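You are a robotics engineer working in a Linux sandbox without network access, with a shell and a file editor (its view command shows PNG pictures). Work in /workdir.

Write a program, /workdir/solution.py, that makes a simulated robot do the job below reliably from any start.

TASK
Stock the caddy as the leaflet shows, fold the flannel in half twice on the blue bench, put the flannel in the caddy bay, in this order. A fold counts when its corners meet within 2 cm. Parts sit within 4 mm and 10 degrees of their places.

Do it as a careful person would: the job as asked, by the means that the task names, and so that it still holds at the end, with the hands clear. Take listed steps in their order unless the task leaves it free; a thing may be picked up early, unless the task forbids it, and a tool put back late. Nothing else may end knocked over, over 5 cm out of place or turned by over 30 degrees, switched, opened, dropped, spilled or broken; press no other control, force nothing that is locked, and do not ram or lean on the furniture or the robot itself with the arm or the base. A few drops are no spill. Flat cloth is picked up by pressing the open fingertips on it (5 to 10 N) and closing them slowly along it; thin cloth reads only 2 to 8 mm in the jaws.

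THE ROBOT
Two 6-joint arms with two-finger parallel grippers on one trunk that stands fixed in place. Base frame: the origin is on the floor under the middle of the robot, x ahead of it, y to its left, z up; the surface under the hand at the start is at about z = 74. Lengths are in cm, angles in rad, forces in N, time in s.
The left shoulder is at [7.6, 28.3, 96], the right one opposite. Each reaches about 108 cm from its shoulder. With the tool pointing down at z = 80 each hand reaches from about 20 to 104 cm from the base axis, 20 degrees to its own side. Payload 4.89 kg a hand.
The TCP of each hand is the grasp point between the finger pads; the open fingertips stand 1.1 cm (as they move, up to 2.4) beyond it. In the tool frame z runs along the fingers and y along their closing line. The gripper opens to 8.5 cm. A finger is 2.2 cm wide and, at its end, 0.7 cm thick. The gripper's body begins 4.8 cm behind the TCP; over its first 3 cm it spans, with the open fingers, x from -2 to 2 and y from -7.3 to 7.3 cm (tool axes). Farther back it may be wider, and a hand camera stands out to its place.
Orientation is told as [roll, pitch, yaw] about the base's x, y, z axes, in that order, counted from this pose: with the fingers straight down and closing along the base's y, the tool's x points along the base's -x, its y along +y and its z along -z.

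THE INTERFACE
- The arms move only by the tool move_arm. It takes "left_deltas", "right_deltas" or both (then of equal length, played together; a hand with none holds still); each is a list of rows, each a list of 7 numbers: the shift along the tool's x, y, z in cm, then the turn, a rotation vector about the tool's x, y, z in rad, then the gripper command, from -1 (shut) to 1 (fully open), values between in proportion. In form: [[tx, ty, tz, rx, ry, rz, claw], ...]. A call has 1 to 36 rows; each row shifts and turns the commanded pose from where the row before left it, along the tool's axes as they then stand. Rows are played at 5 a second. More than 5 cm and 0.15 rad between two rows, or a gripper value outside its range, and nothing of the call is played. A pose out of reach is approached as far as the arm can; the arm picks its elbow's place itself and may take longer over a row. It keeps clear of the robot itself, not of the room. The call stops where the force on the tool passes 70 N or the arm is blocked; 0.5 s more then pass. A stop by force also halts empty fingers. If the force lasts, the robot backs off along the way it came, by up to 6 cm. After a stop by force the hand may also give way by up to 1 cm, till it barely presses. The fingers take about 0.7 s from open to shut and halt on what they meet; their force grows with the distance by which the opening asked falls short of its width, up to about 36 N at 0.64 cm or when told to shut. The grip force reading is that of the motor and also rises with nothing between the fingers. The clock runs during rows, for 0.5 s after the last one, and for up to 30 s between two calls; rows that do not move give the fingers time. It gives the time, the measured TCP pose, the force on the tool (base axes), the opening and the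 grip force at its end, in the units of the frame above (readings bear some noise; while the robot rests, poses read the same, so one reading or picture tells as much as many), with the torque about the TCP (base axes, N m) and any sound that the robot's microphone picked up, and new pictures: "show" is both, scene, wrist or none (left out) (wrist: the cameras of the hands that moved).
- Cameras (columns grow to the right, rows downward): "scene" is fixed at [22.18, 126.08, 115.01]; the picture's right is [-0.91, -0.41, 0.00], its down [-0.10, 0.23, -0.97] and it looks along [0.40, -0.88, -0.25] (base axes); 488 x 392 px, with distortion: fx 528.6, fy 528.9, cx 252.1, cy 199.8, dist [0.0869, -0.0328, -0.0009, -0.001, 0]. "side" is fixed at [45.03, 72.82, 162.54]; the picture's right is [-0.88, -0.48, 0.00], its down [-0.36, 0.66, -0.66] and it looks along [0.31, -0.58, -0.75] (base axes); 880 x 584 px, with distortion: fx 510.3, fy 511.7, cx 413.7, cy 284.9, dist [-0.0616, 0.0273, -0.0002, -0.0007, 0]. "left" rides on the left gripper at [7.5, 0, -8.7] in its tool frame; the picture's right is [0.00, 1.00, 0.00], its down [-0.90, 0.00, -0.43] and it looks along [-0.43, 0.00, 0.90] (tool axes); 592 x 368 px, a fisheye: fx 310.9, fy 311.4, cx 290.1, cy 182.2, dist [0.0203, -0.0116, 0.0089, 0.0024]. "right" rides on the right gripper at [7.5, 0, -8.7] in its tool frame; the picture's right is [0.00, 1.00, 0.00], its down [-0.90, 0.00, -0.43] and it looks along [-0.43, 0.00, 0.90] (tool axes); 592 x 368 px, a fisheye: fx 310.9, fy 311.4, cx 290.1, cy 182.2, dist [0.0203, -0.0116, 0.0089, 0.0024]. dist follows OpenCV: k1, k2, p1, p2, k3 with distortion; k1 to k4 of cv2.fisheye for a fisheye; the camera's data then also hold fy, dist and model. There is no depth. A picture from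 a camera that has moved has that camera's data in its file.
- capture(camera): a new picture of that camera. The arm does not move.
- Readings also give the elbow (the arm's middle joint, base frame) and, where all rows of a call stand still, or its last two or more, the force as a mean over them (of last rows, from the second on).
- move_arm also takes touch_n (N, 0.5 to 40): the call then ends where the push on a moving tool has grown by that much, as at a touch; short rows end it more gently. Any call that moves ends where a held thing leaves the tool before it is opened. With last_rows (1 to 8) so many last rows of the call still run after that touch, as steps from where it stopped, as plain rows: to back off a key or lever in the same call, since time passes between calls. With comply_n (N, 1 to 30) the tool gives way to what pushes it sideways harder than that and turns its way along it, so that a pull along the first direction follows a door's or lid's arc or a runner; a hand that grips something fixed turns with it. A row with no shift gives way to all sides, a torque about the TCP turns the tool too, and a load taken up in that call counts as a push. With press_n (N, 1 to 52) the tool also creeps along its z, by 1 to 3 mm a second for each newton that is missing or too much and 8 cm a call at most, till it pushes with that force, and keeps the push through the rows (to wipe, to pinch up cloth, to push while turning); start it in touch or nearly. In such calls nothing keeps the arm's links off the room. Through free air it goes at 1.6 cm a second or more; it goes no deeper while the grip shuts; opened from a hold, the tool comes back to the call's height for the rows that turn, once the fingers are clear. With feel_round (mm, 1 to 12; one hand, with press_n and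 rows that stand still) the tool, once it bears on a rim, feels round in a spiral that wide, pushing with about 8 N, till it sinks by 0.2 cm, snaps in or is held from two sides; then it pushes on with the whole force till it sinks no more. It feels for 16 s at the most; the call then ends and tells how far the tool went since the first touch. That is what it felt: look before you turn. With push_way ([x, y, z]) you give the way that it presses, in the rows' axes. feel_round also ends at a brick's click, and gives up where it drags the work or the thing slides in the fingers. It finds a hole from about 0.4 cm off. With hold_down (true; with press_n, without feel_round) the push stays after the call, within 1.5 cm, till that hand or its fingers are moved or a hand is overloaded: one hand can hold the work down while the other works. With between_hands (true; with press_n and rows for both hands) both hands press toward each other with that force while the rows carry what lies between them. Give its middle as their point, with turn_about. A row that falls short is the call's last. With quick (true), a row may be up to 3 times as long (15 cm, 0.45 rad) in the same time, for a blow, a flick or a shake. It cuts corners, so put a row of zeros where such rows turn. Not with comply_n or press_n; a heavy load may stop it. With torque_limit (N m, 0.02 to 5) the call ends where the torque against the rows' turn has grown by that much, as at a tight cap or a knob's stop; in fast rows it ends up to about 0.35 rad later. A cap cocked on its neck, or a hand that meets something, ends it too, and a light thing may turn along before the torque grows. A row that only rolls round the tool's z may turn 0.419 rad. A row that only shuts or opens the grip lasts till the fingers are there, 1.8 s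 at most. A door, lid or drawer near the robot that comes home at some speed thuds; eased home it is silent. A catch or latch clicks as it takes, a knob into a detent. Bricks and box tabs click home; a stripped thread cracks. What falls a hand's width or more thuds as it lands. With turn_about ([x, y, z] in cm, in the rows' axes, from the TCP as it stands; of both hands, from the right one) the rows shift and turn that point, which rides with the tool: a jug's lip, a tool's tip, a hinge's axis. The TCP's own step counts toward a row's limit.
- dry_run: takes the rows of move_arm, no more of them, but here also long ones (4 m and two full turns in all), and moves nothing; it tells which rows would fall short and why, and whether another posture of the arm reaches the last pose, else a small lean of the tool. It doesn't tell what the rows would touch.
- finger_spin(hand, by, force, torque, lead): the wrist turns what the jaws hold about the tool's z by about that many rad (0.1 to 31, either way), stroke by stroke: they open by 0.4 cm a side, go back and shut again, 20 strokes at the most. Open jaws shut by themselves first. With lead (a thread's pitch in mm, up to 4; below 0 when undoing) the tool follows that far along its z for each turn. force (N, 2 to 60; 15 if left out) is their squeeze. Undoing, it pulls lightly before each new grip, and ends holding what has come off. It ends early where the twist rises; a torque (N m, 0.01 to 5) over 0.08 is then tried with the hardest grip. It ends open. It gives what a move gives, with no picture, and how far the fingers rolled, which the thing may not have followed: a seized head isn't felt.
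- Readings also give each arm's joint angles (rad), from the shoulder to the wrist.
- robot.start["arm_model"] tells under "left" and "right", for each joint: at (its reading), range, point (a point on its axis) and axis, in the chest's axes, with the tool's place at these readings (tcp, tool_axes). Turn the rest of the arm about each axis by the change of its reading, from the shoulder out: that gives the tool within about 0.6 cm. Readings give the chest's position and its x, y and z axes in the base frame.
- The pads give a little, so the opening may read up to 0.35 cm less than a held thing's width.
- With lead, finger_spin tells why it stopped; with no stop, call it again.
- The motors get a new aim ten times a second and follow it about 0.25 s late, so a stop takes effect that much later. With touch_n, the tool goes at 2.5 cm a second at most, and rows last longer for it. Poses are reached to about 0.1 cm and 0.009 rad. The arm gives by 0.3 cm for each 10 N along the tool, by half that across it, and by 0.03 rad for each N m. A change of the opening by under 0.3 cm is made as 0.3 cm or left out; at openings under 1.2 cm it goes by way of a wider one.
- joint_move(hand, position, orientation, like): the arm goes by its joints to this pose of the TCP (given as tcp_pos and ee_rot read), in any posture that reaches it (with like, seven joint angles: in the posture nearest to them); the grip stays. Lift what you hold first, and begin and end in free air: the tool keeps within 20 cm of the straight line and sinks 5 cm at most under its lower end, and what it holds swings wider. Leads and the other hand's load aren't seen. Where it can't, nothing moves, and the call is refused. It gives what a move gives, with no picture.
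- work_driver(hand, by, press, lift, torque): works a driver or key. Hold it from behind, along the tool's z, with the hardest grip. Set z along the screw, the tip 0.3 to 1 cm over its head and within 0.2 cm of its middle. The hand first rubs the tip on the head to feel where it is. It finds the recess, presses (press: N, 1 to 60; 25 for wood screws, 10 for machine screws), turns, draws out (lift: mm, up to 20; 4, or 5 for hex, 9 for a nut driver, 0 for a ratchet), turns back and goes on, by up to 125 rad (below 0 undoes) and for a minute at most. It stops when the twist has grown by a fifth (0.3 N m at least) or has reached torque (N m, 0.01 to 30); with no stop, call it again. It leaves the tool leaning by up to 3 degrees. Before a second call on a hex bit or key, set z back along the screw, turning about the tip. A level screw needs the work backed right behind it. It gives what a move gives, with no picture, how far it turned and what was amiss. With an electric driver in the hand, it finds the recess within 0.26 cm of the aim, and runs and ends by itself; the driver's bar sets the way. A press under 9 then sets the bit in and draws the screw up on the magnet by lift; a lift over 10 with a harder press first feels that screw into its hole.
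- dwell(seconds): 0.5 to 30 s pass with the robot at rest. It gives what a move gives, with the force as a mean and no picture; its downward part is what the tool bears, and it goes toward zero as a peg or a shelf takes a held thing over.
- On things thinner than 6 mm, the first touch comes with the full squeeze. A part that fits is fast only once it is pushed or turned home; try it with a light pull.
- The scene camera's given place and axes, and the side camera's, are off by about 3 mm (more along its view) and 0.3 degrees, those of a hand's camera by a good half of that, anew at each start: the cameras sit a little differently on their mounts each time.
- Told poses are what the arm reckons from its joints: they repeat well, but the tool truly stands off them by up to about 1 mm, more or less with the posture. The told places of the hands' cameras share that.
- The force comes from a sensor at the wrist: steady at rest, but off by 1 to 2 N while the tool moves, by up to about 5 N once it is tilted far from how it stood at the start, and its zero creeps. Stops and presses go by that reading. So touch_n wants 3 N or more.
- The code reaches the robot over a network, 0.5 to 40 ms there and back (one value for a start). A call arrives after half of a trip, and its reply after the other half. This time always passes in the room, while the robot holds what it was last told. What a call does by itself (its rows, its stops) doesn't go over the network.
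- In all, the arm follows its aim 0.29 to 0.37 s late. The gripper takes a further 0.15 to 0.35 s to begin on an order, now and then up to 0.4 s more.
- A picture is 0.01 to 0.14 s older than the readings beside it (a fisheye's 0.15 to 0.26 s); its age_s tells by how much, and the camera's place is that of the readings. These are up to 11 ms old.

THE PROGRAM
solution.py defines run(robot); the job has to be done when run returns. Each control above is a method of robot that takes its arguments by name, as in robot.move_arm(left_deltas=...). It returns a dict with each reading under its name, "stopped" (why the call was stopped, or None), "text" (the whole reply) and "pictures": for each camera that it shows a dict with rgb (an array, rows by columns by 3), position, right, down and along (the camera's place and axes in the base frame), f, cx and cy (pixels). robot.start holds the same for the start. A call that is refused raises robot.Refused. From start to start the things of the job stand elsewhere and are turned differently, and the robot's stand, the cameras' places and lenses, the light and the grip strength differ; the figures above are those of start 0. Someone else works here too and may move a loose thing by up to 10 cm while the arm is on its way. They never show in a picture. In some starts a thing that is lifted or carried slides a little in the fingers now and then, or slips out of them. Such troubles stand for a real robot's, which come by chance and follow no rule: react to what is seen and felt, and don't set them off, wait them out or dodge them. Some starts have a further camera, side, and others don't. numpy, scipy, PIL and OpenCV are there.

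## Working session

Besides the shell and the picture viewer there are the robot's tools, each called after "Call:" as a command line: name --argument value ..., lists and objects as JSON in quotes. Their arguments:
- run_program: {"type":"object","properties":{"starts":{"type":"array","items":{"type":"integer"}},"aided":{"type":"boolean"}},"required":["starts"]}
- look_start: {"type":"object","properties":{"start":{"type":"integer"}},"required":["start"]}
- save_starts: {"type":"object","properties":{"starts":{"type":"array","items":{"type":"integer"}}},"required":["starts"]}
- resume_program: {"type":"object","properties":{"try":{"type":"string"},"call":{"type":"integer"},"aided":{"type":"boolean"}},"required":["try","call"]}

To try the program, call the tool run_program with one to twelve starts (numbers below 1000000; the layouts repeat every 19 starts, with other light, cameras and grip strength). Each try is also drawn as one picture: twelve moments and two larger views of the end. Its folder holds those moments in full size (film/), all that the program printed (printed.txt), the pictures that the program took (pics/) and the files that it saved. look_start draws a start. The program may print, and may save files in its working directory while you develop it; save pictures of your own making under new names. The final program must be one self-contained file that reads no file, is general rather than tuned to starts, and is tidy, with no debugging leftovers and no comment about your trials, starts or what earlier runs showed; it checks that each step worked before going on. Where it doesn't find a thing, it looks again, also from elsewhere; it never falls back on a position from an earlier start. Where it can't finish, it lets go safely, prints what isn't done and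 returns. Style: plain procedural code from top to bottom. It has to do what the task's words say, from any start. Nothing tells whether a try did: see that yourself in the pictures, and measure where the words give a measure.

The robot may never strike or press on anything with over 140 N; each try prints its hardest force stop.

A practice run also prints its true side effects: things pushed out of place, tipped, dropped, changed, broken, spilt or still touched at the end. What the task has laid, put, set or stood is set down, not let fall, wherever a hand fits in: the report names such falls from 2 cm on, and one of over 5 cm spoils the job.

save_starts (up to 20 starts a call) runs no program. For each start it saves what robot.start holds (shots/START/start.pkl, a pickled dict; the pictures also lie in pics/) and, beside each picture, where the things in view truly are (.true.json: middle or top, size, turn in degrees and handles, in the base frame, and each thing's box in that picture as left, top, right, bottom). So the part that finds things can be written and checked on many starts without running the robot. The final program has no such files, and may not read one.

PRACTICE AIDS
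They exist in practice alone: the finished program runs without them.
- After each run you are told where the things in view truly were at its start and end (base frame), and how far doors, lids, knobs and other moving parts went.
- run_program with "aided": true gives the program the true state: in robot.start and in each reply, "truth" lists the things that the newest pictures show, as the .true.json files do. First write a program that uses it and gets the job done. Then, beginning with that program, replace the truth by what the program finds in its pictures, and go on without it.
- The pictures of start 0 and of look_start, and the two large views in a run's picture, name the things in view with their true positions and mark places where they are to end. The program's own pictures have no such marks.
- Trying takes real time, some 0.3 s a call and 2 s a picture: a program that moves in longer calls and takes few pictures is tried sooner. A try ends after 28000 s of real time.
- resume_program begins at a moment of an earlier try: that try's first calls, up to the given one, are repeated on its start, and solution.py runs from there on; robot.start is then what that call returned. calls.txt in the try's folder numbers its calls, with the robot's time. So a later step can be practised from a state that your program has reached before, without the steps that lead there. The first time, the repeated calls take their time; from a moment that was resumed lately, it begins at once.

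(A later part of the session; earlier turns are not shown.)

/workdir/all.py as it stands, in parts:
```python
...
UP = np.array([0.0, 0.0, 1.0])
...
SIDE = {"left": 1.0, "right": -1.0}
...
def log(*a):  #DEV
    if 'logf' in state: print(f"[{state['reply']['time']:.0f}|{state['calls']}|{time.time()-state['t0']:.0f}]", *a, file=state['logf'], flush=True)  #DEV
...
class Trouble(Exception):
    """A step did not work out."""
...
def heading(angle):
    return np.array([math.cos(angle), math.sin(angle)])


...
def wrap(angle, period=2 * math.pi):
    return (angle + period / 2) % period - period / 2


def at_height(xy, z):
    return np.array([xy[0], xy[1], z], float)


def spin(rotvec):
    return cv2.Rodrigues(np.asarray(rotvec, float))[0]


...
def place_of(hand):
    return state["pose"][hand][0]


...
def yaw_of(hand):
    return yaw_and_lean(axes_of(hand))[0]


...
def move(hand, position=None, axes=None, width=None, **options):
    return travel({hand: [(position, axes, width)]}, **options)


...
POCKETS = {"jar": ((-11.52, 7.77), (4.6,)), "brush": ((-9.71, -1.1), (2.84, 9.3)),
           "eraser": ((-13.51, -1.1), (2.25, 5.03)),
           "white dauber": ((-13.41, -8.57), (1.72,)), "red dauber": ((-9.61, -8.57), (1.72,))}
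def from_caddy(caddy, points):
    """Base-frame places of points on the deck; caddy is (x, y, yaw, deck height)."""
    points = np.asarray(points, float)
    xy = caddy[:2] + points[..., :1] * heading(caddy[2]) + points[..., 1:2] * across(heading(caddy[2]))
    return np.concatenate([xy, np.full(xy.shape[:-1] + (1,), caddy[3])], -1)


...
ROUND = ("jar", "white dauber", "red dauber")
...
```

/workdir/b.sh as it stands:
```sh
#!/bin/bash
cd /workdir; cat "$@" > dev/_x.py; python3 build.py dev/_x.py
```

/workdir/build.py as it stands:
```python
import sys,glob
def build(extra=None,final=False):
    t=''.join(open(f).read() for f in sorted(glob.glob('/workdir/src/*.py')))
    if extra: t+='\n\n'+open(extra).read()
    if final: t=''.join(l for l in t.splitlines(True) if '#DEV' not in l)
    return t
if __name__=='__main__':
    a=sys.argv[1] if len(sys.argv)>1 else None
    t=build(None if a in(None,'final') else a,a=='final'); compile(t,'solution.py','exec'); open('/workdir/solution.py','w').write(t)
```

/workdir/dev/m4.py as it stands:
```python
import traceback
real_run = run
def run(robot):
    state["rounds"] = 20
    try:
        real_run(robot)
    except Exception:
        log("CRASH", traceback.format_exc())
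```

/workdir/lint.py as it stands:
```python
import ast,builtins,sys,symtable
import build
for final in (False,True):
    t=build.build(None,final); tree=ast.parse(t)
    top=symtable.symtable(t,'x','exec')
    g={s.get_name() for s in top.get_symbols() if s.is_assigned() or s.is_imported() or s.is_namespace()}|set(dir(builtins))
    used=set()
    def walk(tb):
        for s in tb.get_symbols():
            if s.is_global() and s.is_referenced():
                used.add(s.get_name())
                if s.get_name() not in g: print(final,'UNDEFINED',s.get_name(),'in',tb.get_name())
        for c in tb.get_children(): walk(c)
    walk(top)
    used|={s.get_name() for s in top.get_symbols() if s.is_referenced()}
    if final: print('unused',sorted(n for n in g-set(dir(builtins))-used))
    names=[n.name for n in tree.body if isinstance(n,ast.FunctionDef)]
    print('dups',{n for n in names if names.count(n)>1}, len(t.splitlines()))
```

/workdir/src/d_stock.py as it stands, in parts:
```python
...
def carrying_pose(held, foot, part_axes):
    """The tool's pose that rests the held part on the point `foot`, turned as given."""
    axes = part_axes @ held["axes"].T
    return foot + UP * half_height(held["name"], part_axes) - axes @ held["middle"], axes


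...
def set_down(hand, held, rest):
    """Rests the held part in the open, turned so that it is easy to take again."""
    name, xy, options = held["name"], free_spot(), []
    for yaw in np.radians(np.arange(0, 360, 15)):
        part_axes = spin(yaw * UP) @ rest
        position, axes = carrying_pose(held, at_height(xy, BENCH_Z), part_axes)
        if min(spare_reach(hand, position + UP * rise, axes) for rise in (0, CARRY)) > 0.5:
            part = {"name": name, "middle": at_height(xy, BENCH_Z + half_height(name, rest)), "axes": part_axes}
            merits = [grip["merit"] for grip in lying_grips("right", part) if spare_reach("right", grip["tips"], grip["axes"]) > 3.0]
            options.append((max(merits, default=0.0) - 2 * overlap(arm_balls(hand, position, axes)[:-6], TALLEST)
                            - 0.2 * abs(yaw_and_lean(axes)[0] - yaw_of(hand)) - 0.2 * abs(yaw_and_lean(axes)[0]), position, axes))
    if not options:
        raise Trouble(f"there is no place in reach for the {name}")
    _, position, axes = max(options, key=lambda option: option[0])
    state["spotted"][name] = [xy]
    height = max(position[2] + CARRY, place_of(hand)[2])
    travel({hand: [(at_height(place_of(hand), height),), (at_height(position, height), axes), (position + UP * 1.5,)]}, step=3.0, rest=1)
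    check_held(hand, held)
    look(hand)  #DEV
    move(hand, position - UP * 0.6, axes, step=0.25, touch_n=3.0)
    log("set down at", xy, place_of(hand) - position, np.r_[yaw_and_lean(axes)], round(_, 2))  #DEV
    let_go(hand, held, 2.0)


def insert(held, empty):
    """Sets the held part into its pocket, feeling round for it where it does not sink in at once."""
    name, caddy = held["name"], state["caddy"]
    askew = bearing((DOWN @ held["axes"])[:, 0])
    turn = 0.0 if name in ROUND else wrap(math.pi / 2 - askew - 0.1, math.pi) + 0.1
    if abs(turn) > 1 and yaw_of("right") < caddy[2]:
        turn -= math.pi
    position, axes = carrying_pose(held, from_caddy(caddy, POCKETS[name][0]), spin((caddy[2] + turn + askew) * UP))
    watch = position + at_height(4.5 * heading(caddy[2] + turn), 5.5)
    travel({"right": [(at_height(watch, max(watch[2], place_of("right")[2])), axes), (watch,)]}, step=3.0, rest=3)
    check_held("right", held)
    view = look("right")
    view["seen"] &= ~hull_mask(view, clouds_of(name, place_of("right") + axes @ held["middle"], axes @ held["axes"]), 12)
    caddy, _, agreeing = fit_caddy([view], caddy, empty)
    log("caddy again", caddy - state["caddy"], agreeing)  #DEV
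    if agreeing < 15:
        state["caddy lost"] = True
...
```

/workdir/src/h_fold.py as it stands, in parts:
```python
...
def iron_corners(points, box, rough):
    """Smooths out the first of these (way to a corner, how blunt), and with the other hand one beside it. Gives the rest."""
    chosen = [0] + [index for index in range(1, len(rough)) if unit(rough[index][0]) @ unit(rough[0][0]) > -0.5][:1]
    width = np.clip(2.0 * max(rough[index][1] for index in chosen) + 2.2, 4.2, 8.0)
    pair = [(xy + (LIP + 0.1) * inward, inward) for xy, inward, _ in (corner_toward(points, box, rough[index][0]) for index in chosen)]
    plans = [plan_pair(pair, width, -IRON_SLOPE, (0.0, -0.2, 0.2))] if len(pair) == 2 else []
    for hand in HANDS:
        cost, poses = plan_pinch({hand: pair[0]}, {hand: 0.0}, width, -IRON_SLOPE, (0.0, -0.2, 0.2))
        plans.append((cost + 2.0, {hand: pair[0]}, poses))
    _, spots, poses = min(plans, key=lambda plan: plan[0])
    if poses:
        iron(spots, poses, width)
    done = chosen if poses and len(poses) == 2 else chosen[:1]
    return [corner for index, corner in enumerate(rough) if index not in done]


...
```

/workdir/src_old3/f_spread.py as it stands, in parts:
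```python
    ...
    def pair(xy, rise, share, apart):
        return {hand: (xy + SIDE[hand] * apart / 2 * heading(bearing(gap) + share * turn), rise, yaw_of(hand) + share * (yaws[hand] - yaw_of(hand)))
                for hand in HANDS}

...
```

```bash
cd /workdir && python3 - <<'E'
import re
p='src/d_stock.py'; t=open(p).read()
old=t[t.index("    turn = 0.0 if name in ROUND else wrap(math.pi / 2 - askew - 0.1"):t.index("    position, axes = carrying_pose(held, from_caddy(caddy, POCKETS[name][0]), spin(")]
t=t.replace(old,"    turn = math.pi if name in ROUND else wrap(-math.pi / 4 - askew, math.pi) + 0.75 * math.pi\n")
t=t.replace("watch = position + at_height(4.5 * heading(caddy[2] + turn), 5.5)","watch = position + at_height(5.0 * heading(caddy[2] + turn), 5.5)")
open(p,'w').write(t)
p='src/h_fold.py'; t=open(p).read()
t=t.replace("plans.append((cost + 2.0, {hand: pair[0]}, poses))","plans.append((cost + 2.0 + 0.02 * abs(pair[0][0][1] - 30.0 * SIDE[hand]), {hand: pair[0]}, poses))")
open(p,'w').write(t)
E
sed -i 's/= 20$/= 28/' dev/m4.py; ./b.sh dev/m4.py; python3 lint.py; grep -h "spotted block\|BLOCK\|front\|FT END" runs/039_start5[78]/log.txt | cut -c1-60; ls runs/039_start57 | grep -v pkl
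```

```text
dups set() 2217
unused ['run']
dups set() 2133
[20|15|28] spotted block [(array([67.08,  6.93, 75.  ]), np.
[368|235|358] BLOCK [67.04  7.18 75.  ] 1.58 goal [67.09 37.
[392|248|377] BLOCK [67.08 37.38 75.  ] 1.57 goal [67.09 37.
[399|257|386] front 578 (array([59.74,  0.  ]), -0.002569423
[1170|617|1810] FT END [[90.2, 6.8, 74.2], [90.0, 8.1, 74.1]
[20|15|31] spotted block [(array([62.1 , 12.02, 75.  ]), np.
[479|350|458] BLOCK [62.2  12.26 75.  ] 1.57 goal [62.2  42.
[508|367|480] BLOCK [62.28 42.04 75.  ] 1.58 goal [62.2  42.
[514|376|490] front 575 (array([54.89,  0.  ]), -0.000597987
[1220|720|1859] BLOCK [62.34 42.07 75.  ] 1.57 goal [62.2  1
[1247|737|1882] BLOCK [62.31 12.08 75.  ] 1.57 goal [62.2  1
[1250|739|1885] FT END [[73.5, -29.3, 75.9], [73.2, -29.9, 7
calls.txt
film
film.png
log.txt
pics
printed.txt
solution.py
```

Call:
run_program --starts '[60,61,62,63,64,69]' --aided true

```text
start 60: the program ran to its end; ended at 768 s after 573 calls; force stops 0; side effects: suede gum on the floor; picture: runs/041_start60/film.png
truly, at the start (base frame, cm): cream jar middle [83.5, 7.5, 76.3], turned 99.0 degrees; welt brush middle [75.2, 29.7, 75.9], turned -81.0 degrees; suede eraser middle [92.1, 49.5, 75.7], turned -81.0 degrees; white dauber middle [68.5, 35.9, 76.9], turned -30.0 degrees; red dauber middle [73.5, 3.4, 76.9], turned 169.0 degrees; flannel middle [94.5, 20.1, 76.0], its own corners [[104.7, 25.0, 75.9], [98.3, 17.6, 74.1], [93.8, 11.4, 78.2], [89.0, 27.5, 74.1]], 26% lying open; blue bench top [94.7, -4.7, 74.0], turned -90.0 degrees; caddy bay top [86.2, -38.2, 74.5], turned -90.0 degrees; dauber block middle [67.2, 12.3, 75.0], turned -90.0 degrees; shine caddy middle [82.4, -38.2, 75.5], turned -90.0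 degrees
truly, at the end (base frame, cm): cream jar middle [71.0, -30.5, 76.8], turned -110.0 degrees; welt brush middle [72.8, -39.4, 76.4], turned -90.0 degrees; suede eraser middle [-41.1, -55.8, 1.7], turned -162.0 degrees; white dauber middle [68.5, 35.9, 76.9], turned -30.0 degrees; red dauber middle [73.5, 3.4, 76.9], turned 169.0 degrees; flannel middle [94.5, 20.1, 76.0], its own corners [[104.7, 25.0, 75.9], [98.3, 17.6, 74.1], [93.8, 11.4, 78.2], [89.0, 27.5, 74.1]], 26% lying open; blue bench top [94.7, -4.7, 74.0], turned -90.0 degrees; caddy bay top [86.2, -38.2, 74.5], turned -90.0 degrees; shine caddy middle [82.4, -38.3, 75.5], turned -90.0 degrees
truly, parts that move: spares box inner wall turns from 90 (shut) to 0 (open) degrees: -0 at the start, -0 to -0 on the way, -0 at the end
Stopped: the eraser is not in sight. Not done: stock the caddy; fold the flannel and put it in the bay.

start 61: the program ran to its end; ended at 747 s after 589 calls; force stops 0; side effects: suede gum on the floor; pressed on wallx+ with the arm or base; picture: runs/041_start61/film.png
truly, at the start (base frame, cm): cream jar middle [60.6, 37.2, 76.3], turned -109.0 degrees; welt brush middle [63.4, 51.7, 75.9], turned 100.0 degrees; suede eraser middle [59.9, 30.1, 75.7], turned -11.0 degrees; white dauber middle [54.0, 32.8, 76.9], turned 168.0 degrees; red dauber middle [69.7, 10.2, 76.9], turned -156.0 degrees; flannel middle [80.0, 24.9, 75.9], its own corners [[85.8, 33.2, 74.2], [84.4, 22.4, 74.1], [79.9, 13.1, 77.9], [73.2, 30.7, 74.1]], 31% lying open; blue bench top [84.7, 0.3, 74.0], turned -90.0 degrees; caddy bay top [76.2, -33.2, 74.5], turned -90.0 degrees; dauber block middle [57.2, 17.3, 75.0], turned -90.0 degrees; shine caddy middle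 [72.4, -33.2, 75.5], turned -90.0 degrees; laces middle [62.2, 76.5, 74.9], turned -85.0 degrees; nail tin middle [72.2, 76.5, 74.8], turned -90.0 degrees
truly, at the end (base frame, cm): cream jar middle [61.2, -25.3, 76.8], turned 42.0 degrees; welt brush middle [62.8, -34.5, 76.4], turned 89.0 degrees; suede eraser middle [75.3, 7.1, 1.0], turned 105.0 degrees; white dauber middle [54.0, 32.8, 76.9], turned 168.0 degrees; red dauber middle [69.7, 10.2, 76.9], turned -156.0 degrees; flannel middle [80.0, 24.9, 75.9], its own corners [[85.8, 33.2, 74.2], [84.4, 22.4, 74.1], [79.9, 13.1, 77.9], [73.2, 30.7, 74.1]], 31% lying open; blue bench top [84.7, 0.3, 74.0], turned -90.0 degrees; caddy bay top [76.3, -33.2, 74.5], turned -90.0 degrees; dauber block middle [57.2, 17.3, 75.0], turned -90.0 degrees; shine caddy middle [72.5, -33.2, 75.5], turned -90.0 degrees
Stopped: the eraser is not in sight. Not done: stock the caddy; fold the flannel and put it in the bay.

start 62: the program ran to its end; ended at 541 s after 397 calls; force stops 0; side effects: none; picture: runs/041_start62/film.png
truly, at the start (base frame, cm): cream jar middle [73.0, 40.6, 76.3], turned 112.0 degrees; welt brush middle [60.1, 1.9, 75.9], turned 171.0 degrees; suede eraser middle [59.6, 38.3, 75.7], turned -129.0 degrees; white dauber middle [66.2, 10.3, 76.9], turned 159.0 degrees; red dauber middle [52.3, 36.2, 76.9], turned -95.0 degrees; flannel middle [83.3, 26.8, 76.0], its own corners [[90.0, 32.5, 78.1], [88.4, 26.2, 74.1], [89.1, 18.3, 76.2], [75.2, 30.9, 74.1]], 26% lying open; blue bench top [84.7, 0.3, 74.0], turned -90.0 degrees; caddy bay top [76.2, -33.2, 74.5], turned -90.0 degrees; shine caddy middle [72.4, -33.2, 75.5], turned -90.0 degrees; dauber block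 middle [57.2, 17.3, 75.0], turned -90.0 degrees
truly, at the end (base frame, cm): cream jar middle [61.1, -25.4, 76.8], turned -82.0 degrees; welt brush middle [62.7, -34.4, 76.4], turned -90.0 degrees; suede eraser middle [72.8, -1.2, 75.7], turned 72.0 degrees; white dauber middle [66.2, 10.3, 76.9], turned 159.0 degrees; red dauber middle [52.3, 36.2, 76.9], turned -95.0 degrees; flannel middle [83.3, 26.8, 76.0], its own corners [[90.0, 32.5, 78.1], [88.4, 26.2, 74.1], [89.1, 18.3, 76.2], [75.2, 30.9, 74.1]], 26% lying open; blue bench top [84.7, 0.3, 74.0], turned -90.0 degrees; caddy bay top [76.2, -33.2, 74.5], turned -90.0 degrees; shine caddy middle [72.4, -33.2, 75.5], turned -90.0 degrees; laces middle [62.2, 76.5, 74.9], turned -85.0 degrees
Stopped: the eraser slipped out of the fingers. Not done: stock the caddy; fold the flannel and put it in the bay.

start 63: the program ran to its end; ended at 261 s after 244 calls; force stops 0; side effects: cream jar on the floor; picture: runs/041_start63/film.png
truly, at the start (base frame, cm): cream jar middle [61.9, 23.5, 76.3], turned 81.0 degrees; welt brush middle [71.7, 7.5, 75.9], turned -86.0 degrees; suede eraser middle [69.4, 33.1, 75.7], turned -92.0 degrees; white dauber middle [57.4, 17.6, 76.9], turned -110.0 degrees; red dauber middle [72.5, 24.5, 76.9], turned 42.0 degrees; flannel middle [87.5, 13.2, 76.1], its own corners [[98.3, 15.6, 75.4], [91.2, 10.2, 74.1], [84.6, 0.2, 74.1], [81.8, 19.6, 74.1]], 26% lying open; blue bench top [89.7, -9.7, 74.0], turned -90.0 degrees; caddy bay top [81.2, -43.2, 74.5], turned -90.0 degrees; dauber block middle [62.2, 7.3, 75.0], turned -90.0 degrees; laces middle [67.2, 66.5, 74.9], turned -85.0 degrees
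truly, at the end (base frame, cm): cream jar middle [32.9, -31.7, 2.2], turned -91.0 degrees; welt brush middle [71.7, 7.5, 75.9], turned -86.0 degrees; suede eraser middle [69.4, 33.1, 75.7], turned -92.0 degrees; white dauber middle [57.4, 17.6, 76.9], turned -110.0 degrees; red dauber middle [72.5, 24.5, 76.9], turned 42.0 degrees; flannel middle [87.5, 13.2, 76.1], its own corners [[98.3, 15.6, 75.4], [91.2, 10.2, 74.1], [84.6, 0.2, 74.1], [81.8, 19.6, 74.1]], 26% lying open; blue bench top [89.7, -9.7, 74.0], turned -90.0 degrees; caddy bay top [81.2, -43.2, 74.5], turned -90.0 degrees; shine caddy middle [77.4, -43.2, 75.5], turned -90.0 degrees; laces middle [67.2, 66.5, 74.9], turned -85.0 degrees; leaflet middle [104.7, -46.7, 87.3], turned -89.0 degrees
Stopped: the jar is not in sight. Not done: stock the caddy; fold the flannel and put it in the bay.

start 64: the program ran to its end; ended at 273 s after 275 calls; force stops 0; side effects: none; picture: runs/041_start64/film.png
truly, at the start (base frame, cm): cream jar middle [71.7, 31.9, 76.3], turned -10.0 degrees; welt brush middle [84.9, 39.0, 75.9], turned 157.0 degrees; suede eraser middle [76.8, 23.5, 75.7], turned 119.0 degrees; white dauber middle [63.7, 17.5, 76.9], turned 159.0 degrees; red dauber middle [74.8, 0.1, 76.9], turned -2.0 degrees; flannel middle [87.9, 21.2, 76.1], its own corners [[97.9, 24.9, 74.1], [88.8, 18.2, 74.1], [86.0, 8.7, 76.6], [83.3, 29.4, 74.1]], 26% lying open; blue bench top [94.7, -9.7, 74.0], turned -90.0 degrees; caddy bay top [86.2, -43.2, 74.5], turned -90.0 degrees; dauber block middle [67.2, 7.3, 75.0], turned -90.0 degrees; shine caddy middle [82.4, -43.2, 75.5], turned -90.0 degrees; laces middle [72.2, 66.5, 74.9], turned -85.0 degrees
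truly, at the end (base frame, cm): cream jar middle [61.4, -38.4, 76.2], turned 92.0 degrees; welt brush middle [84.9, 39.0, 75.9], turned 157.0 degrees; suede eraser middle [76.8, 23.5, 75.7], turned 119.0 degrees; white dauber middle [63.7, 17.5, 76.9], turned 159.0 degrees; red dauber middle [74.8, 0.1, 76.9], turned -2.0 degrees; flannel middle [87.9, 21.2, 76.1], its own corners [[97.9, 24.9, 74.1], [88.8, 18.2, 74.1], [86.0, 8.7, 76.6], [83.3, 29.4, 74.1]], 26% lying open; blue bench top [94.7, -9.7, 74.0], turned -90.0 degrees; caddy bay top [86.2, -43.2, 74.5], turned -90.0 degrees; shine caddy middle [82.4, -43.2, 75.5], turned -90.0 degrees; laces middle [72.2, 66.5, 74.9], turned -85.0 degrees
Stopped: the jar is not in sight. Not done: stock the caddy; fold the flannel and put it in the bay.

start 69: the program ran to its end; ended at 1877 s after 1448 calls; force stops 0; side effects: none; picture: runs/041_start69/film.png
truly, at the start (base frame, cm): cream jar middle [82.1, 41.7, 76.3], turned -75.0 degrees; welt brush middle [79.6, 30.9, 75.9], turned -62.0 degrees; suede eraser middle [72.0, 43.8, 75.7], turned 2.0 degrees; white dauber middle [87.6, -0.6, 76.9], turned 46.0 degrees; red dauber middle [72.1, 35.3, 76.9], turned -24.0 degrees; flannel middle [95.7, 25.9, 76.2], its own corners [[101.2, 37.0, 74.7], [100.4, 25.5, 74.2], [103.0, 15.5, 76.3], [86.1, 30.2, 74.1]], 28% lying open; blue bench top [99.7, 0.3, 74.0], turned -90.0 degrees; caddy bay top [91.2, -33.2, 74.5], turned -90.0 degrees; shine caddy middle [87.4, -33.2, 75.5], turned -90.0 degrees; dauber block middle [72.2, 17.3, 75.0], turned -90.0 degrees
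truly, at the end (base frame, cm): cream jar middle [75.7, -25.0, 76.8], turned 89.0 degrees; welt brush middle [77.5, -34.2, 76.4], turned 90.0 degrees; suede eraser middle [74.1, -11.5, 75.7], turned 135.0 degrees; white dauber middle [87.6, -0.6, 76.9], turned 46.0 degrees; red dauber middle [72.1, 35.3, 76.9], turned -24.0 degrees; flannel middle [95.7, 25.9, 76.2], its own corners [[101.2, 37.0, 74.7], [100.4, 25.5, 74.2], [103.0, 15.5, 76.3], [86.1, 30.2, 74.1]], 28% lying open; blue bench top [99.7, 0.3, 74.0], turned -90.0 degrees; caddy bay top [91.0, -33.0, 74.5], turned -90.0 degrees
Stopped: the eraser is not in the caddy. Not done: stock the caddy; fold the flannel and put it in the bay.
```

```bash
cd /workdir; for s in 60 61 62 63 64 69; do echo == $s; grep -v " mv \| look" runs/041_start$s/log.txt | grep "TROUBLE\|insert\|caddy again\|held\|set down\|proud" | cut -c1-140 | head -32; done
```

```text
== 60
[50|30|67] held 4.41 [ 0.   -0.    2.52]
[55|33|73] set down at [69.  -7.5] [-0.    0.05  0.02] [0.01 0.   0.  ] -0.05
[81|49|92] held 4.41 [-0.02  0.    2.57]
[86|51|96] caddy again [-0.01 -0.01  0.    0.  ] 194.0
[95|59|102] insert jar [0. 0.] sunk -3.37
[104|66|108] insert jar [-0.16  0.  ] sunk -3.46
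[114|73|114] insert jar [ 0.16 -0.  ] sunk -3.5
[124|80|120] insert jar [-0.08 -0.14] sunk -3.49
[135|87|126] insert jar [-0.08  0.14] sunk -3.29
[145|94|134] insert jar [ 0.08 -0.14] sunk -3.45
[156|101|142] insert jar [0.08 0.14] sunk -3.26
[164|108|149] insert jar [-0.32  0.  ] sunk -3.54
[175|115|156] insert jar [ 0.32 -0.  ] sunk -3.45
[185|122|163] insert jar [-0.16 -0.28] sunk -3.52
[196|129|170] insert jar [-0.16  0.28] sunk -3.29
[204|136|178] insert jar [ 0.16 -0.28] sunk -3.5
[213|143|185] insert jar [0.16 0.28] sunk -3.49
[214|144|186] TROUBLE the jar does not go into its pocket
[224|150|195] set down at [ 68. -18.] [0.02 0.02 0.01] [0.26 0.   0.  ] -0.61
[243|165|209] held 4.41 [-0.01  0.    2.52]
[248|167|213] caddy again [-0.04  0.01  0.    0.  ] 194.0
[256|175|221] insert jar [0. 0.] sunk -3.4
[265|182|227] insert jar [-0.16  0.  ] sunk -3.59
[275|189|235] insert jar [ 0.16 -0.  ] sunk -3.51
[286|196|242] insert jar [-0.08 -0.14] sunk -3.49
[296|203|250] insert jar [-0.08  0.14] sunk -3.35
[307|210|258] insert jar [ 0.08 -0.14] sunk -3.55
[318|217|266] insert jar [0.08 0.14] sunk -3.31
[327|224|273] insert jar [-0.32  0.  ] sunk -3.53
[336|231|280] insert jar [ 0.32 -0.  ] sunk -3.56
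[347|238|288] insert jar [-0.16 -0.28] sunk -3.53
[357|245|296] insert jar [-0.16  0.28] sunk -3.34
== 61
[52|32|66] held 4.39 [-0.04  0.    2.54]
[58|35|72] set down at [59.25  0.  ] [ 0.07 -0.07 -0.02] [0.02 0.   0.  ] -0.05
[83|51|92] held 4.39 [-0.03  0.    2.6 ]
[89|53|97] caddy again [-0.03  0.02  0.    0.  ] 194.0
[101|61|106] insert jar [0. 0.] sunk 1.64
[108|65|110] proud jar -0.03
[135|80|127] held 2.28 [0.06 0.   3.2 ]
[143|83|134] set down at [59.25  0.  ] [0.08 0.01 0.03] [0.52 0.   0.  ] -0.35
[167|99|150] held 2.28 [-0.06  0.    3.17]
[171|101|154] caddy again [ 0.07  0.   -0.01  0.  ] 55.0
[180|109|162] insert brush [0. 0.] sunk 0.06
[183|112|165] insert brush [0.   0.16] sunk 0.09
[187|115|167] insert brush [-0.   -0.16] sunk 0.11
[197|122|176] insert brush [-0.14  0.08] sunk 1.77
[204|126|181] proud brush -0.06
[213|132|189] TROUBLE the eraser is not where it was
[232|150|208] held 1.9 [-0.01 -0.    2.87]
[239|153|216] set down at [59.25  0.  ] [0.01 0.08 0.01] [-0.26  0.    0.  ] -0.07
[264|169|234] held 4.59 [-0.03 -0.    2.69]
[268|171|238] caddy again [ 0.02 -0.02 -0.    0.  ] 83.0
[275|179|245] insert eraser [0. 0.] sunk -4.31
[283|186|252] insert eraser [-0.16  0.  ] sunk -4.19
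[291|193|259] insert eraser [ 0.16 -0.  ] sunk -4.33
[299|200|266] insert eraser [-0.08 -0.14] sunk -4.45
[306|207|274] insert eraser [-0.08  0.14] sunk -4.45
[314|214|282] insert eraser [ 0.08 -0.14] sunk -4.67
[322|221|291] insert eraser [0.08 0.14] sunk -4.43
[330|228|299] insert eraser [-0.32  0.  ] sunk -4.66
[339|235|310] insert eraser [ 0.32 -0.  ] sunk -3.1
[348|242|319] insert eraser [-0.16 -0.28] sunk -4.65
[361|249|331] insert eraser [-0.16  0.28] sunk -0.05
[371|256|340] insert eraser [ 0.16 -0.28] sunk -3.56
== 62
[53|32|59] held 4.35 [0.06 0.   2.42]
[60|35|67] set down at [ 59.25 -10.5 ] [ 0.02 -0.04  0.3 ] [0.26 0.   0.  ] -0.05
[86|51|85] held 4.35 [-0.    0.    2.53]
[92|53|91] caddy again [ 0.   -0.04  0.    0.  ] 194.0
[105|61|101] insert jar [0. 0.] sunk 1.59
[113|65|105] proud jar 0.01
[131|77|118] held 2.28 [0.   0.   3.21]
[132|78|119] TROUBLE the brush slipped out of the fingers
[151|96|135] held 2.28 [-0.01 -0.    3.23]
[153|97|136] TROUBLE the brush slipped out of the fingers
[172|115|154] held 2.31 [-0.06 -0.    3.22]
[175|117|158] caddy again [-0.01 -0.01 -0.    0.  ] 57.0
[183|123|167] insert brush [0. 0.] sunk 1.79
[191|127|173] proud brush 0.03
[212|142|194] held 1.9 [-0.02 -0.    2.96]
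[219|145|203] set down at [ 59.25 -10.25] [-0.05 -0.04  0.03] [0.26 0.   0.  ] -0.18
[245|161|222] held 4.59 [-0.03 -0.    2.71]
[252|163|229] caddy again [ 0.01 -0.02 -0.    0.  ] 79.0
[259|171|236] insert eraser [0. 0.] sunk -4.42
[267|178|243] insert eraser [-0.16  0.  ] sunk -4.51
[274|185|249] insert eraser [ 0.16 -0.  ] sunk -4.68
[281|192|256] insert eraser [-0.08 -0.14] sunk -4.66
[292|199|265] insert eraser [-0.08  0.14] sunk -1.4
[300|206|273] insert eraser [ 0.08 -0.14] sunk -4.37
[311|213|282] insert eraser [0.08 0.14] sunk -1.42
[320|220|291] insert eraser [-0.32  0.  ] sunk -4.42
[327|227|298] insert eraser [ 0.32 -0.  ] sunk -4.63
[334|234|306] insert eraser [-0.16 -0.28] sunk -4.66
[342|241|313] insert eraser [-0.16  0.28] sunk -3.85
[351|248|321] insert eraser [ 0.16 -0.28] sunk -4.67
[360|255|329] insert eraser [0.16 0.28] sunk -3.08
[362|256|331] TROUBLE the eraser does not go into its pocket
== 63
[54|32|60] held 4.41 [0.01 0.   2.48]
[59|34|66] caddy again [0.03 0.01 0.   0.  ] 194.0
[80|48|86] insert jar [0. 0.] sunk -0.99
[92|60|96] insert jar [-0.16 -0.  ] sunk -1.42
[104|72|106] insert jar [0.16 0.  ] sunk -1.83
[115|84|115] insert jar [-0.08 -0.14] sunk -2.3
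[127|96|124] insert jar [-0.08  0.14] sunk -2.62
[138|108|134] insert jar [ 0.08 -0.14] sunk -3.03
[149|120|146] insert jar [0.08 0.14] sunk -3.37
[161|132|158] insert jar [-0.32 -0.  ] sunk -3.73
[172|144|172] insert jar [0.32 0.  ] sunk -4.04
[184|156|186] insert jar [-0.16 -0.28] sunk -4.43
[197|168|201] insert jar [-0.16  0.28] sunk -4.86
[209|180|216] insert jar [ 0.16 -0.28] sunk -5.1
[220|192|227] insert jar [0.16 0.28] sunk -5.58
[222|193|228] TROUBLE the jar does not go into its pocket
[232|199|239] set down at [64.5 -7.5] [ -1.39 -28.7    8.18] [0.26 0.   0.  ] -0.59
[258|239|278] TROUBLE the jar is not in sight
== 64
[50|30|66] held 4.37 [-0.02 -0.    2.49]
[57|33|74] set down at [ 69.5  -10.75] [0.06 0.04 0.  ] [0.21 0.   0.  ] -0.05
[81|49|90] held 4.37 [-0.08 -0.    2.52]
[88|51|97] caddy again [-0.01  0.01  0.    0.  ] 194.0
[99|64|108] insert jar [0. 0.] sunk -1.21
[110|76|118] insert jar [-0.16 -0.  ] sunk -1.58
[120|88|126] insert jar [0.16 0.  ] sunk -1.94
[131|100|137] insert jar [-0.08 -0.14] sunk -2.31
[141|112|148] insert jar [-0.08  0.14] sunk -2.75
[152|124|157] insert jar [ 0.08 -0.14] sunk -3.08
[164|136|168] insert jar [0.08 0.14] sunk -3.55
[174|148|178] insert jar [-0.32 -0.  ] sunk -3.89
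[185|160|189] insert jar [0.32 0.  ] sunk -4.37
[196|172|198] insert jar [-0.16 -0.28] sunk -4.7
[208|184|211] insert jar [-0.16  0.28] sunk -5.06
[218|196|221] insert jar [ 0.16 -0.28] sunk -5.49
[229|208|231] insert jar [0.16 0.28] sunk -5.88
[230|209|232] TROUBLE the jar does not go into its pocket
[240|215|243] set down at [ 67.5 -19.5] [  0.69 -18.44   7.71] [0.26 0.   0.  ] -0.59
[247|223|251] TROUBLE the jar is not where it was
[250|230|256] TROUBLE the jar is not where it was
[254|237|261] TROUBLE the jar is not where it was
[270|270|293] TROUBLE the jar is not in sight
== 69
[50|32|65] held 4.4 [-0.02  0.    2.59]
[58|35|72] set down at [74.  0.] [-0.03  0.01  0.01] [0.25 0.   0.  ] -0.05
[83|51|92] held 4.44 [0.   0.   2.55]
[88|53|97] caddy again [-0.01  0.05  0.    0.  ] 194.0
[97|61|104] insert jar [0. 0.] sunk 0.16
[105|68|110] insert jar [-0.16  0.  ] sunk 0.17
[113|75|115] insert jar [ 0.16 -0.  ] sunk 0.27
[120|82|120] insert jar [-0.08 -0.14] sunk 0.23
[128|89|125] insert jar [-0.08  0.14] sunk 0.17
[135|96|131] insert jar [ 0.08 -0.14] sunk 0.29
[142|103|137] insert jar [0.08 0.14] sunk 0.13
[150|110|143] insert jar [-0.32  0.  ] sunk 0.28
[157|117|150] insert jar [ 0.32 -0.  ] sunk 0.5
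[164|124|155] insert jar [-0.16 -0.28] sunk 0.35
[172|131|161] insert jar [-0.16  0.28] sunk 0.16
[181|138|167] insert jar [ 0.16 -0.28] sunk 0.41
[191|145|175] insert jar [0.16 0.28] sunk 0.18
[192|146|176] TROUBLE the jar does not go into its pocket
[202|152|186] set down at [ 74.  -11.5] [-0.08 -0.07  0.22] [0.26 0.   0.  ] -0.62
[221|167|201] held 4.4 [0.04 0.   2.47]
[226|169|208] caddy again [-0.11  0.23 -0.    0.  ] 194.0
[238|177|220] insert jar [0. 0.] sunk 1.67
[246|181|226] proud jar -0.11
[270|196|248] held 2.28 [-0.01 -0.    3.2 ]
[277|199|256] set down at [74.  0.] [-0.03  0.06  0.  ] [-1.05  0.    0.  ] -0.22
[310|215|280] held 2.28 [-0.   -0.    3.27]
[315|217|286] caddy again [-0.17  0.21 -0.01  0.  ] 56.0
[321|221|292] insert brush [0. 0.] sunk 1.78
[329|225|297] proud brush -0.08
[345|236|313] held 1.92 [ 0.03 -0.    2.95]
[352|239|323] set down at [74.  0.] [0.03 0.01 0.03] [0. 0. 0.] -0.01
[376|255|344] held 4.64 [0.06 0.   2.7 ]
```

```bash
cd /workdir && sed -n '/caddy again/,+16p' runs/041_start60/log.txt | head -24 | cut -c1-260; echo; sed -n '/caddy again/,+6p' runs/041_start63/log.txt | head -10 | cut -c1-420; grep -h "^.* caddy \[" runs/041_start6[03]/log.txt | cut -c1-100
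```

```text
[86|51|96] caddy again [-0.01 -0.01  0.    0.  ] 194.0
[87|52|97]    mv right [ 67.03 -29.44  86.83] err [-3.97  0.92  4.46] 0.093 ypl [ 3.05  0.   -0.01] F [-0.4, -0.3, -0.9] M [4.4 4.6 2. ] w 4.41 37.6   
[87|52|97] TEXT time: 87.1 left_tcp_pos: [46.19, 50.0, 104.1] left_ee_rot: [-0.002, -0.002, -0.008] left_contact_force: [-0.1, -0.8, 0.7] left_moment: [0.12, -0.02, 0.0] left_width: 6.39 left_grip_force: 0.1 left_joint angles: [-0.531, -0.223, 0.0, 2.03, 1.808
[87|53|97]    look right
[89|54|98]    mv right [ 67.74 -29.39  85.86] err [-3.26  0.97  4.29] 0.093 ypl [ 3.05 -0.01 -0.01] F [-0.3, -0.3, -0.5] M [ 6.2  1.4 -0. ] w 4.41 37.7  {'touch_n': 6.0} 
[89|54|98] TEXT time: 88.6 left_tcp_pos: [46.19, 50.01, 104.1] left_ee_rot: [-0.002, -0.004, -0.008] left_contact_force: [0.0, -0.7, 0.9] left_moment: [0.1, -0.01, 0.02] left_width: 6.39 left_grip_force: 0.1 left_joint angles: [-0.531, -0.223, 0.0, 2.03, 1.808
[90|55|99]    mv right [ 68.12 -29.3   85.92] err [-2.88  1.06 -0.34] 0.093 ypl [ 3.05 -0.01 -0.01] F [-0.3, 0.0, -0.9] M [1.4 3.9 0. ] w 4.41 37.4   
[90|55|99] TEXT time: 89.5 left_tcp_pos: [46.19, 50.0, 104.1] left_ee_rot: [-0.002, -0.002, -0.008] left_contact_force: [-0.3, -0.7, 0.9] left_moment: [0.11, -0.04, 0.01] left_width: 6.39 left_grip_force: 0.0 left_joint angles: [-0.531, -0.223, 0.0, 2.03, 1.80
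[90|56|99]    mv right [ 68.52 -29.33  86.01] err [-2.48  1.03 -0.25] 0.085 ypl [ 3.06 -0.   -0.02] F [0.0, -0.2, -0.9] M [ 5.  -0.5  2. ] w 4.41 37.8   
[90|56|99] TEXT time: 90.4 left_tcp_pos: [46.19, 50.0, 104.1] left_ee_rot: [-0.002, -0.002, -0.008] left_contact_force: [-0.2, -0.6, 0.8] left_moment: [0.1, -0.04, 0.0] left_width: 6.39 left_grip_force: 0.1 left_joint angles: [-0.531, -0.223, 0.0, 2.03, 1.808,
[91|57|100]    mv right [ 68.81 -29.28  85.99] err [-2.19  1.08 -0.27] 0.085 ypl [ 3.06 -0.   -0.02] F [-0.8, -0.4, -0.4] M [6.8 9.4 1.2] w 4.41 37.9   
[91|57|100] TEXT time: 91.3 left_tcp_pos: [46.19, 50.0, 104.1] left_ee_rot: [-0.002, -0.002, -0.008] left_contact_force: [-0.1, -0.6, 0.6] left_moment: [0.08, -0.02, 0.0] left_width: 6.39 left_grip_force: 0.1 left_joint angles: [-0.531, -0.223, 0.0, 2.03, 1.80
[92|58|101]    mv right [ 69.09 -29.37  86.03] err [-1.91  0.99 -0.23] 0.085 ypl [ 3.06 -0.   -0.02] F [-0.6, -0.2, -0.4] M [ 3.7  7.7 -0.9] w 4.41 37.7   
[92|58|101] TEXT time: 92.2 left_tcp_pos: [46.19, 50.0, 104.1] left_ee_rot: [-0.002, -0.002, -0.008] left_contact_force: [-0.1, -0.6, 0.6] left_moment: [0.09, -0.02, 0.0] left_width: 6.39 left_grip_force: 0.1 left_joint angles: [-0.531, -0.223, 0.0, 2.03, 1.80
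[95|59|102]    mv right [ 69.5  -29.28  84.54] err [-1.4   1.02  5.39] 0.081 ypl [ 3.06 -0.   -0.02] F [-0.1, -0.3, -0.3] M [5.1 0.6 0. ] w 4.41 37.5  {'touch_n': 4.0} 
[95|59|102] TEXT time: 94.7 left_tcp_pos: [46.19, 50.01, 104.1] left_ee_rot: [-0.002, -0.002, -0.008] left_contact_force: [0.0, -0.4, 0.7] left_moment: [0.07, 0.0, 0.0] left_width: 6.39 left_grip_force: 0.0 left_joint angles: [-0.531, -0.223, 0.0, 2.03, 1.808,
[95|59|102] insert jar [0. 0.] sunk -3.37
[248|167|213] caddy again [-0.04  0.01  0.    0.  ] 194.0
[248|168|214]    mv right [ 66.81 -29.65  86.74] err [-4.15  0.68  4.42] 0.093 ypl [ 3.05  0.   -0.01] F [-0.3, 0.3, -0.7] M [-1.7  3.2  1. ] w 4.41 37.7   
[248|168|214] TEXT time: 248.4 left_tcp_pos: [46.19, 50.0, 104.1] left_ee_rot: [-0.002, -0.002, -0.008] left_contact_force: [-0.1, -0.1, 0.5] left_moment: [0.01, -0.03, -0.01] left_width: 6.39 left_grip_force: 0.0 left_joint angles: [-0.531, -0.223, 0.0, 2.03,
[248|169|215]    look right
[250|170|216]    mv right [ 67.58 -29.61  85.85] err [-3.38  0.72  4.33] 0.095 ypl [ 3.05 -0.01 -0.01] F [0.1, 0.2, -0.3] M [-1.2 -1.9 -0. ] w 4.41 37.2  {'touch_n': 6.0} 
[250|170|216] TEXT time: 250.0 left_tcp_pos: [46.19, 50.01, 104.1] left_ee_rot: [-0.002, -0.002, -0.008] left_contact_force: [-0.2, -0.5, 0.6] left_moment: [0.07, -0.04, 0.0] left_width: 6.39 left_grip_force: 0.0 left_joint angles: [-0.531, -0.223, 0.0, 2.03, 
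[251|171|217]    mv right [ 67.97 -29.48  85.92] err [-2.99  0.85 -0.33] 0.087 ypl [ 3.06  0.   -0.02] F [-0.6, 0.1, -0.8] M [-0.4  7.1  0.1] w 4.41 36.9   

[59|34|66] caddy again [0.03 0.01 0.   0.  ] 194.0
[67|35|72]    mv right [ 65.   -34.75  86.54] err [-0.06  0.03 -0.1 ] 0.003 ypl [-2.03  0.   -0.  ] F [-0.3, 0.2, -0.8] M [-5.3 -4.1  0. ] w 4.41 36.5   
[70|36|74]    mv right [ 65.96 -35.29  82.16] err [-0.03  0.03 -0.12] 0.005 ypl [ 3.14 -0.   -0.  ] F [0.0, -0.3, -0.8] M [ 6. -2. -3.] w 4.41 37.1   
[70|37|76]    look right
[71|38|77]    mv right [ 65.94 -35.44  82.1 ] err [-0.05 -0.13  0.49] 1.290 ypl [ 3.11 -0.   -0.  ] F [-0.1, 0.0, -0.4] M [-3.   1.1 -1. ] w 4.41 36.3  {'touch_n': 6.0} 
[72|39|77]    mv right [ 65.95 -35.43  82.09] err [-0.04 -0.11  0.61] 0.032 ypl [ 3.11  0.   -0.  ] F [-0.3, 0.2, -0.7] M [-4.9  2.2 -2. ] w 4.41 36.1  {'touch_n': 6.0} 
[73|40|78]    mv right [ 65.93 -35.6   82.18] err [-0.05 -0.26  0.58] 1.289 ypl [ 3.1 -0.   0. ] F [0.4, 0.2, -0.8] M [-4.3 -6.8  0. ] w 4.41 36.5   
[20|15|22] caddy [ 82.5  -38.12  -0.    76.3 ] [-0.11 -0.    0.05 -0.07  0.15  0.02] 174.75 {'name':
[20|15|21] caddy [ 77.49 -43.1   -0.    76.3 ] [ 0.03 -0.23 -0.2  -0.07  0.13  0.03] 174.25 {'name':
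```

View /workdir/runs/041_start63/film.png

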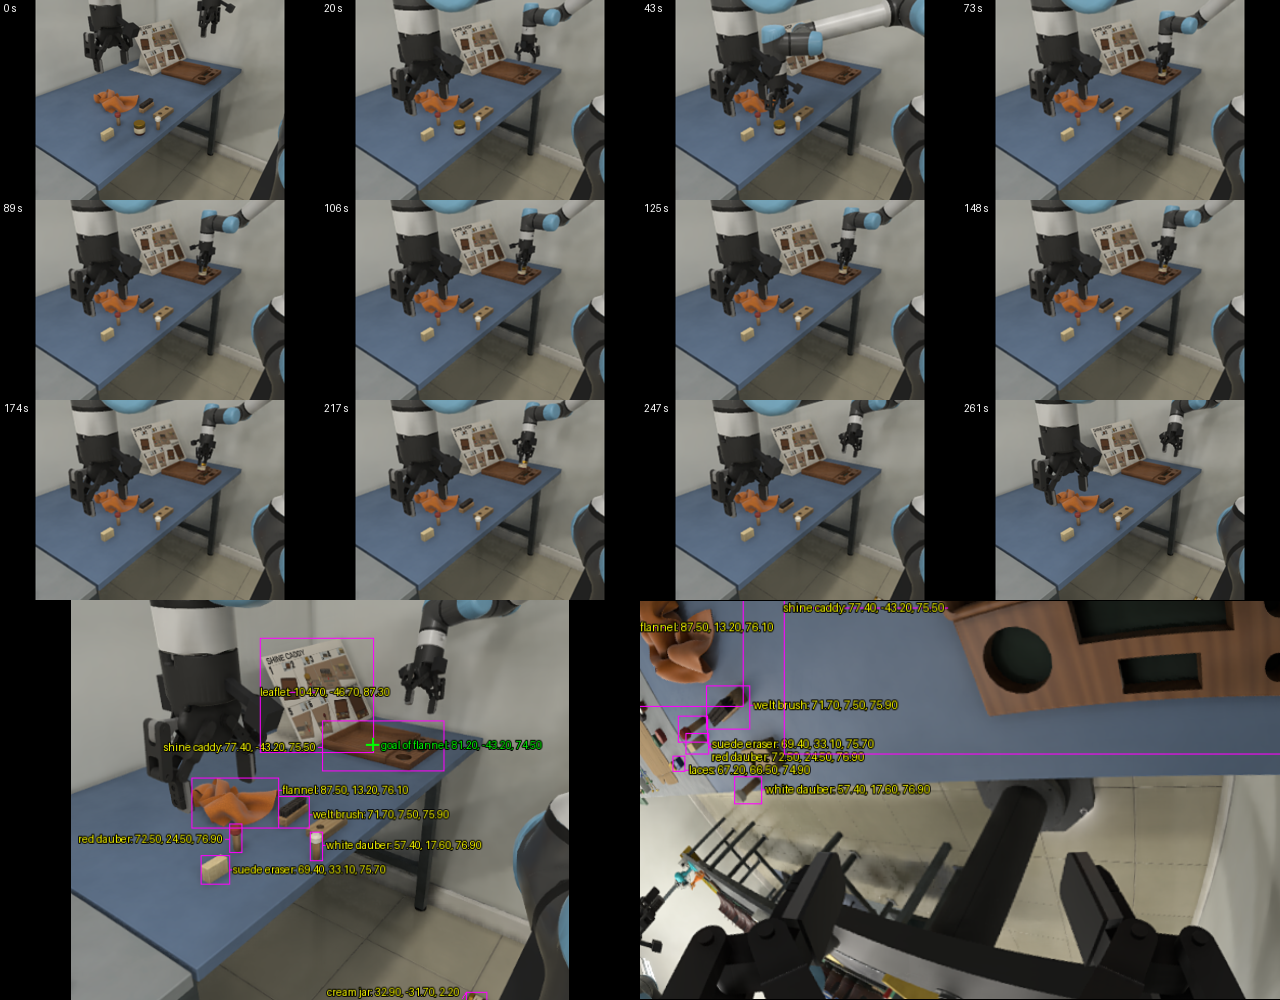

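```bash
cd /workdir && python3 - <<'E'
p='src/d_stock.py'; t=open(p).read()
t=t.replace("    turn = math.pi if name in ROUND else wrap(-math.pi / 4 - askew, math.pi) + 0.75 * math.pi\n",
"""    turn = math.pi / 2 * (name == "jar") if name in ROUND else wrap(math.pi / 2 - askew - 0.1, math.pi) + 0.1
    if name == "brush" and yaw_of("right") < caddy[2]:
        turn -= math.pi
""")
t=t.replace("5.0 * heading(caddy[2] + turn), 5.5)","4.5 * heading(caddy[2] + turn), 5.5)")
t=t.replace("""    move(hand, position - UP * 0.6, axes, step=0.25, touch_n=3.0)
    log("set down at",""","""    move(hand, position - UP * 0.6, axes, step=0.25, touch_n=3.0)
    if np.linalg.norm(place_of(hand) - position) > 2.0:
        raise Trouble(f"the {name} did not get down to the bench")
    log("set down at",""")
open(p,'w').write(t)
E
diff <(sed -n '/^def insert/,/^def press_home/p' src_old8/d_stock.py) <(sed -n '/^def insert/,/^def press_home/p' src/d_stock.py); grep -h -A1 "caddy again" runs/039_start57/log.txt | grep -v "^--" | cut -c1-120; grep -h -B2 "caddy again" runs/039_start5[789]/log.txt runs/039_start67/log.txt | grep mv | cut -c1-110
```

```text
5,6c5,6
<     turn = 0.0 if name in ROUND else wrap(math.pi / 2 - askew - 0.1, math.pi) + 0.1
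<     if abs(turn) > 1 and yaw_of("right") < caddy[2]:
---
>     turn = math.pi / 2 * (name == "jar") if name in ROUND else wrap(math.pi / 2 - askew - 0.1, math.pi) + 0.1
>     if name == "brush" and yaw_of("right") < caddy[2]:
35c35
<         if sunk > 1.3:
---
>         if sunk > 0.85:
[91|59|121] caddy again [-0.02  0.02 -0.    0.  ] 194.0
[93|60|124]    mv right [ 70.77 -35.44  82.32] err [-0.01  0.03 -0.02] 0.004 ypl [-0.  0.  0.] F [-0.1, 0.6, -1.3] M [ 8
[165|103|196] caddy again [0.02 0.08 0.   0.  ] 80.0
[167|104|198]    mv right [ 72.59 -44.27  82.58] err [-0.02  0.02  0.01] 0.005 ypl [-1.57 -0.   -0.  ] F [-0.6, -0.5, -0
[221|141|243] caddy again [ 0.02 -0.03 -0.    0.  ] 88.0
[224|142|245]    mv right [ 68.89 -44.4   81.93] err [ 0.03 -0.03  0.03] 0.007 ypl [-0.01 -0.    0.01] F [-0.6, 0.0, -0.
[262|165|277] caddy again [ 0.03 -0.05  0.    0.  ] 50.0
[264|166|279]    mv right [ 68.92 -51.95  83.82] err [ 0.   -0.08  0.03] 0.001 ypl [-0.01  0.    0.  ] F [-0.4, 0.2, -0.
[337|213|333] caddy again [ 0.87 -1.08 -0.1   0.  ] 25.0
[339|214|334]    mv right [ 72.73 -51.85  83.88] err [0.01 0.02 0.02] 0.008 ypl [-0.1 -0.  -0. ] F [-0.4, -0.6, 0.4] M [
[91|58|120]    mv right [ 75.34 -35.5   86.73] err [0.04 0.01 0.09] 0.005 ypl [-0. -0. -0.] F [-0.8, 0.5, -1.9
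[165|102|195]    mv right [ 72.52 -48.86  86.83] err [-0.05 -0.01 -0.04] 0.004 ypl [-1.57 -0.    0.  ] F [-0.7
[221|140|242]    mv right [ 73.14 -44.32  86.28] err [-0.2   0.05  0.08] 0.012 ypl [-0.01  0.01 -0.01] F [-0.7
[262|164|276]    mv right [ 73.36 -51.81  87.96] err [-0.03  0.03 -0.13] 0.004 ypl [-0.01 -0.    0.  ] F [0.2,
[337|212|332]    mv right [ 77.19 -51.85  88.11] err [-0.    0.01 -0.05] 0.004 ypl [-0.01  0.    0.  ] F [0.0,
[80|50|109]    mv right [ 70.48 -30.5   86.53] err [-0.05 -0.04 -0.12] 0.006 ypl [-0.    0.01  0.  ] F [0.5, 0
[150|93|189]    mv right [ 67.96 -43.79  87.12] err [0.12 0.03 0.2 ] 0.008 ypl [-1.57  0.   -0.01] F [0.1, 0.2
[244|162|266]    mv right [ 68.5  -39.37  86.05] err [-0.02 -0.04 -0.06] 0.004 ypl [-0.  0.  0.] F [-0.3, 0.1,
[287|190|300]    mv right [ 68.39 -46.84  87.98] err [-0.19 -0.04 -0.1 ] 0.005 ypl [-0. -0.  0.] F [0.1, 0.3, 
[328|218|332]    mv right [ 72.52 -46.86  88.18] err [ 0.13 -0.05  0.01] 0.009 ypl [ 0.   -0.01 -0.  ] F [0.4,
[451|329|431]    mv right [ 72.31 -46.74  88.25] err [-0.1   0.07  0.13] 0.005 ypl [-0.  0. -0.] F [-0.4, 0.6,
[84|51|112]    mv right [ 70.4  -35.53  86.62] err [-0.11 -0.02 -0.08] 0.007 ypl [-0.    0.01  0.  ] F [0.4, 0
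[157|96|192]    mv right [ 67.76 -39.88  86.94] err [-0.06 -0.02  0.05] 0.003 ypl [ 1.57  0.   -0.  ] F [0.5, 
[232|144|254]    mv right [ 68.5  -44.35  86.24] err [-0.04  0.03 -0.01] 0.004 ypl [-0. -0. -0.] F [-0.1, 0.1,
[270|164|284]    mv right [ 68.68 -51.84  87.92] err [ 0.05  0.01 -0.17] 0.005 ypl [0. 0. 0.] F [0.0, 0.0, -0.
[339|208|333]    mv right [ 72.48 -51.84  87.94] err [ 0.06  0.01 -0.15] 0.007 ypl [ 0.01 -0.    0.  ] F [0.0,
[80|51|109]    mv right [ 80.38 -30.33  86.73] err [-0.03 -0.02  0.04] 0.008 ypl [ 0.    0.   -0.01] F [-0.6, 
[166|108|204]    mv right [ 77.8  -34.65  86.81] err [ 0.04  0.03 -0.12] 0.007 ypl [1.58 0.   0.  ] F [-1.3, 1
[203|134|235]    mv right [ 78.69 -39.16  86.27] err [0.2  0.03 0.03] 0.001 ypl [ 0. -0.  0.] F [-1.0, 0.9, 1.
[273|179|293]    mv right [ 78.56 -46.64  88.21] err [-0.01  0.02  0.07] 0.005 ypl [-0.  0. -0.] F [-0.2, 0.9,
[342|223|343]    mv right [ 82.52 -46.66  87.84] err [ 0.09 -0.01 -0.24] 0.002 ypl [ 0. -0.  0.] F [-0.2, 0.3,
```

```bash
cd /workdir && ./b.sh dev/m4.py; python3 lint.py; rm -f runs/041_*/v*.pkl; df -h /workdir | tail -1
```

```text
dups set() 2221
unused ['run']
dups set() 2137
/dev/vda        252G  8.0G   74G  10% /
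```

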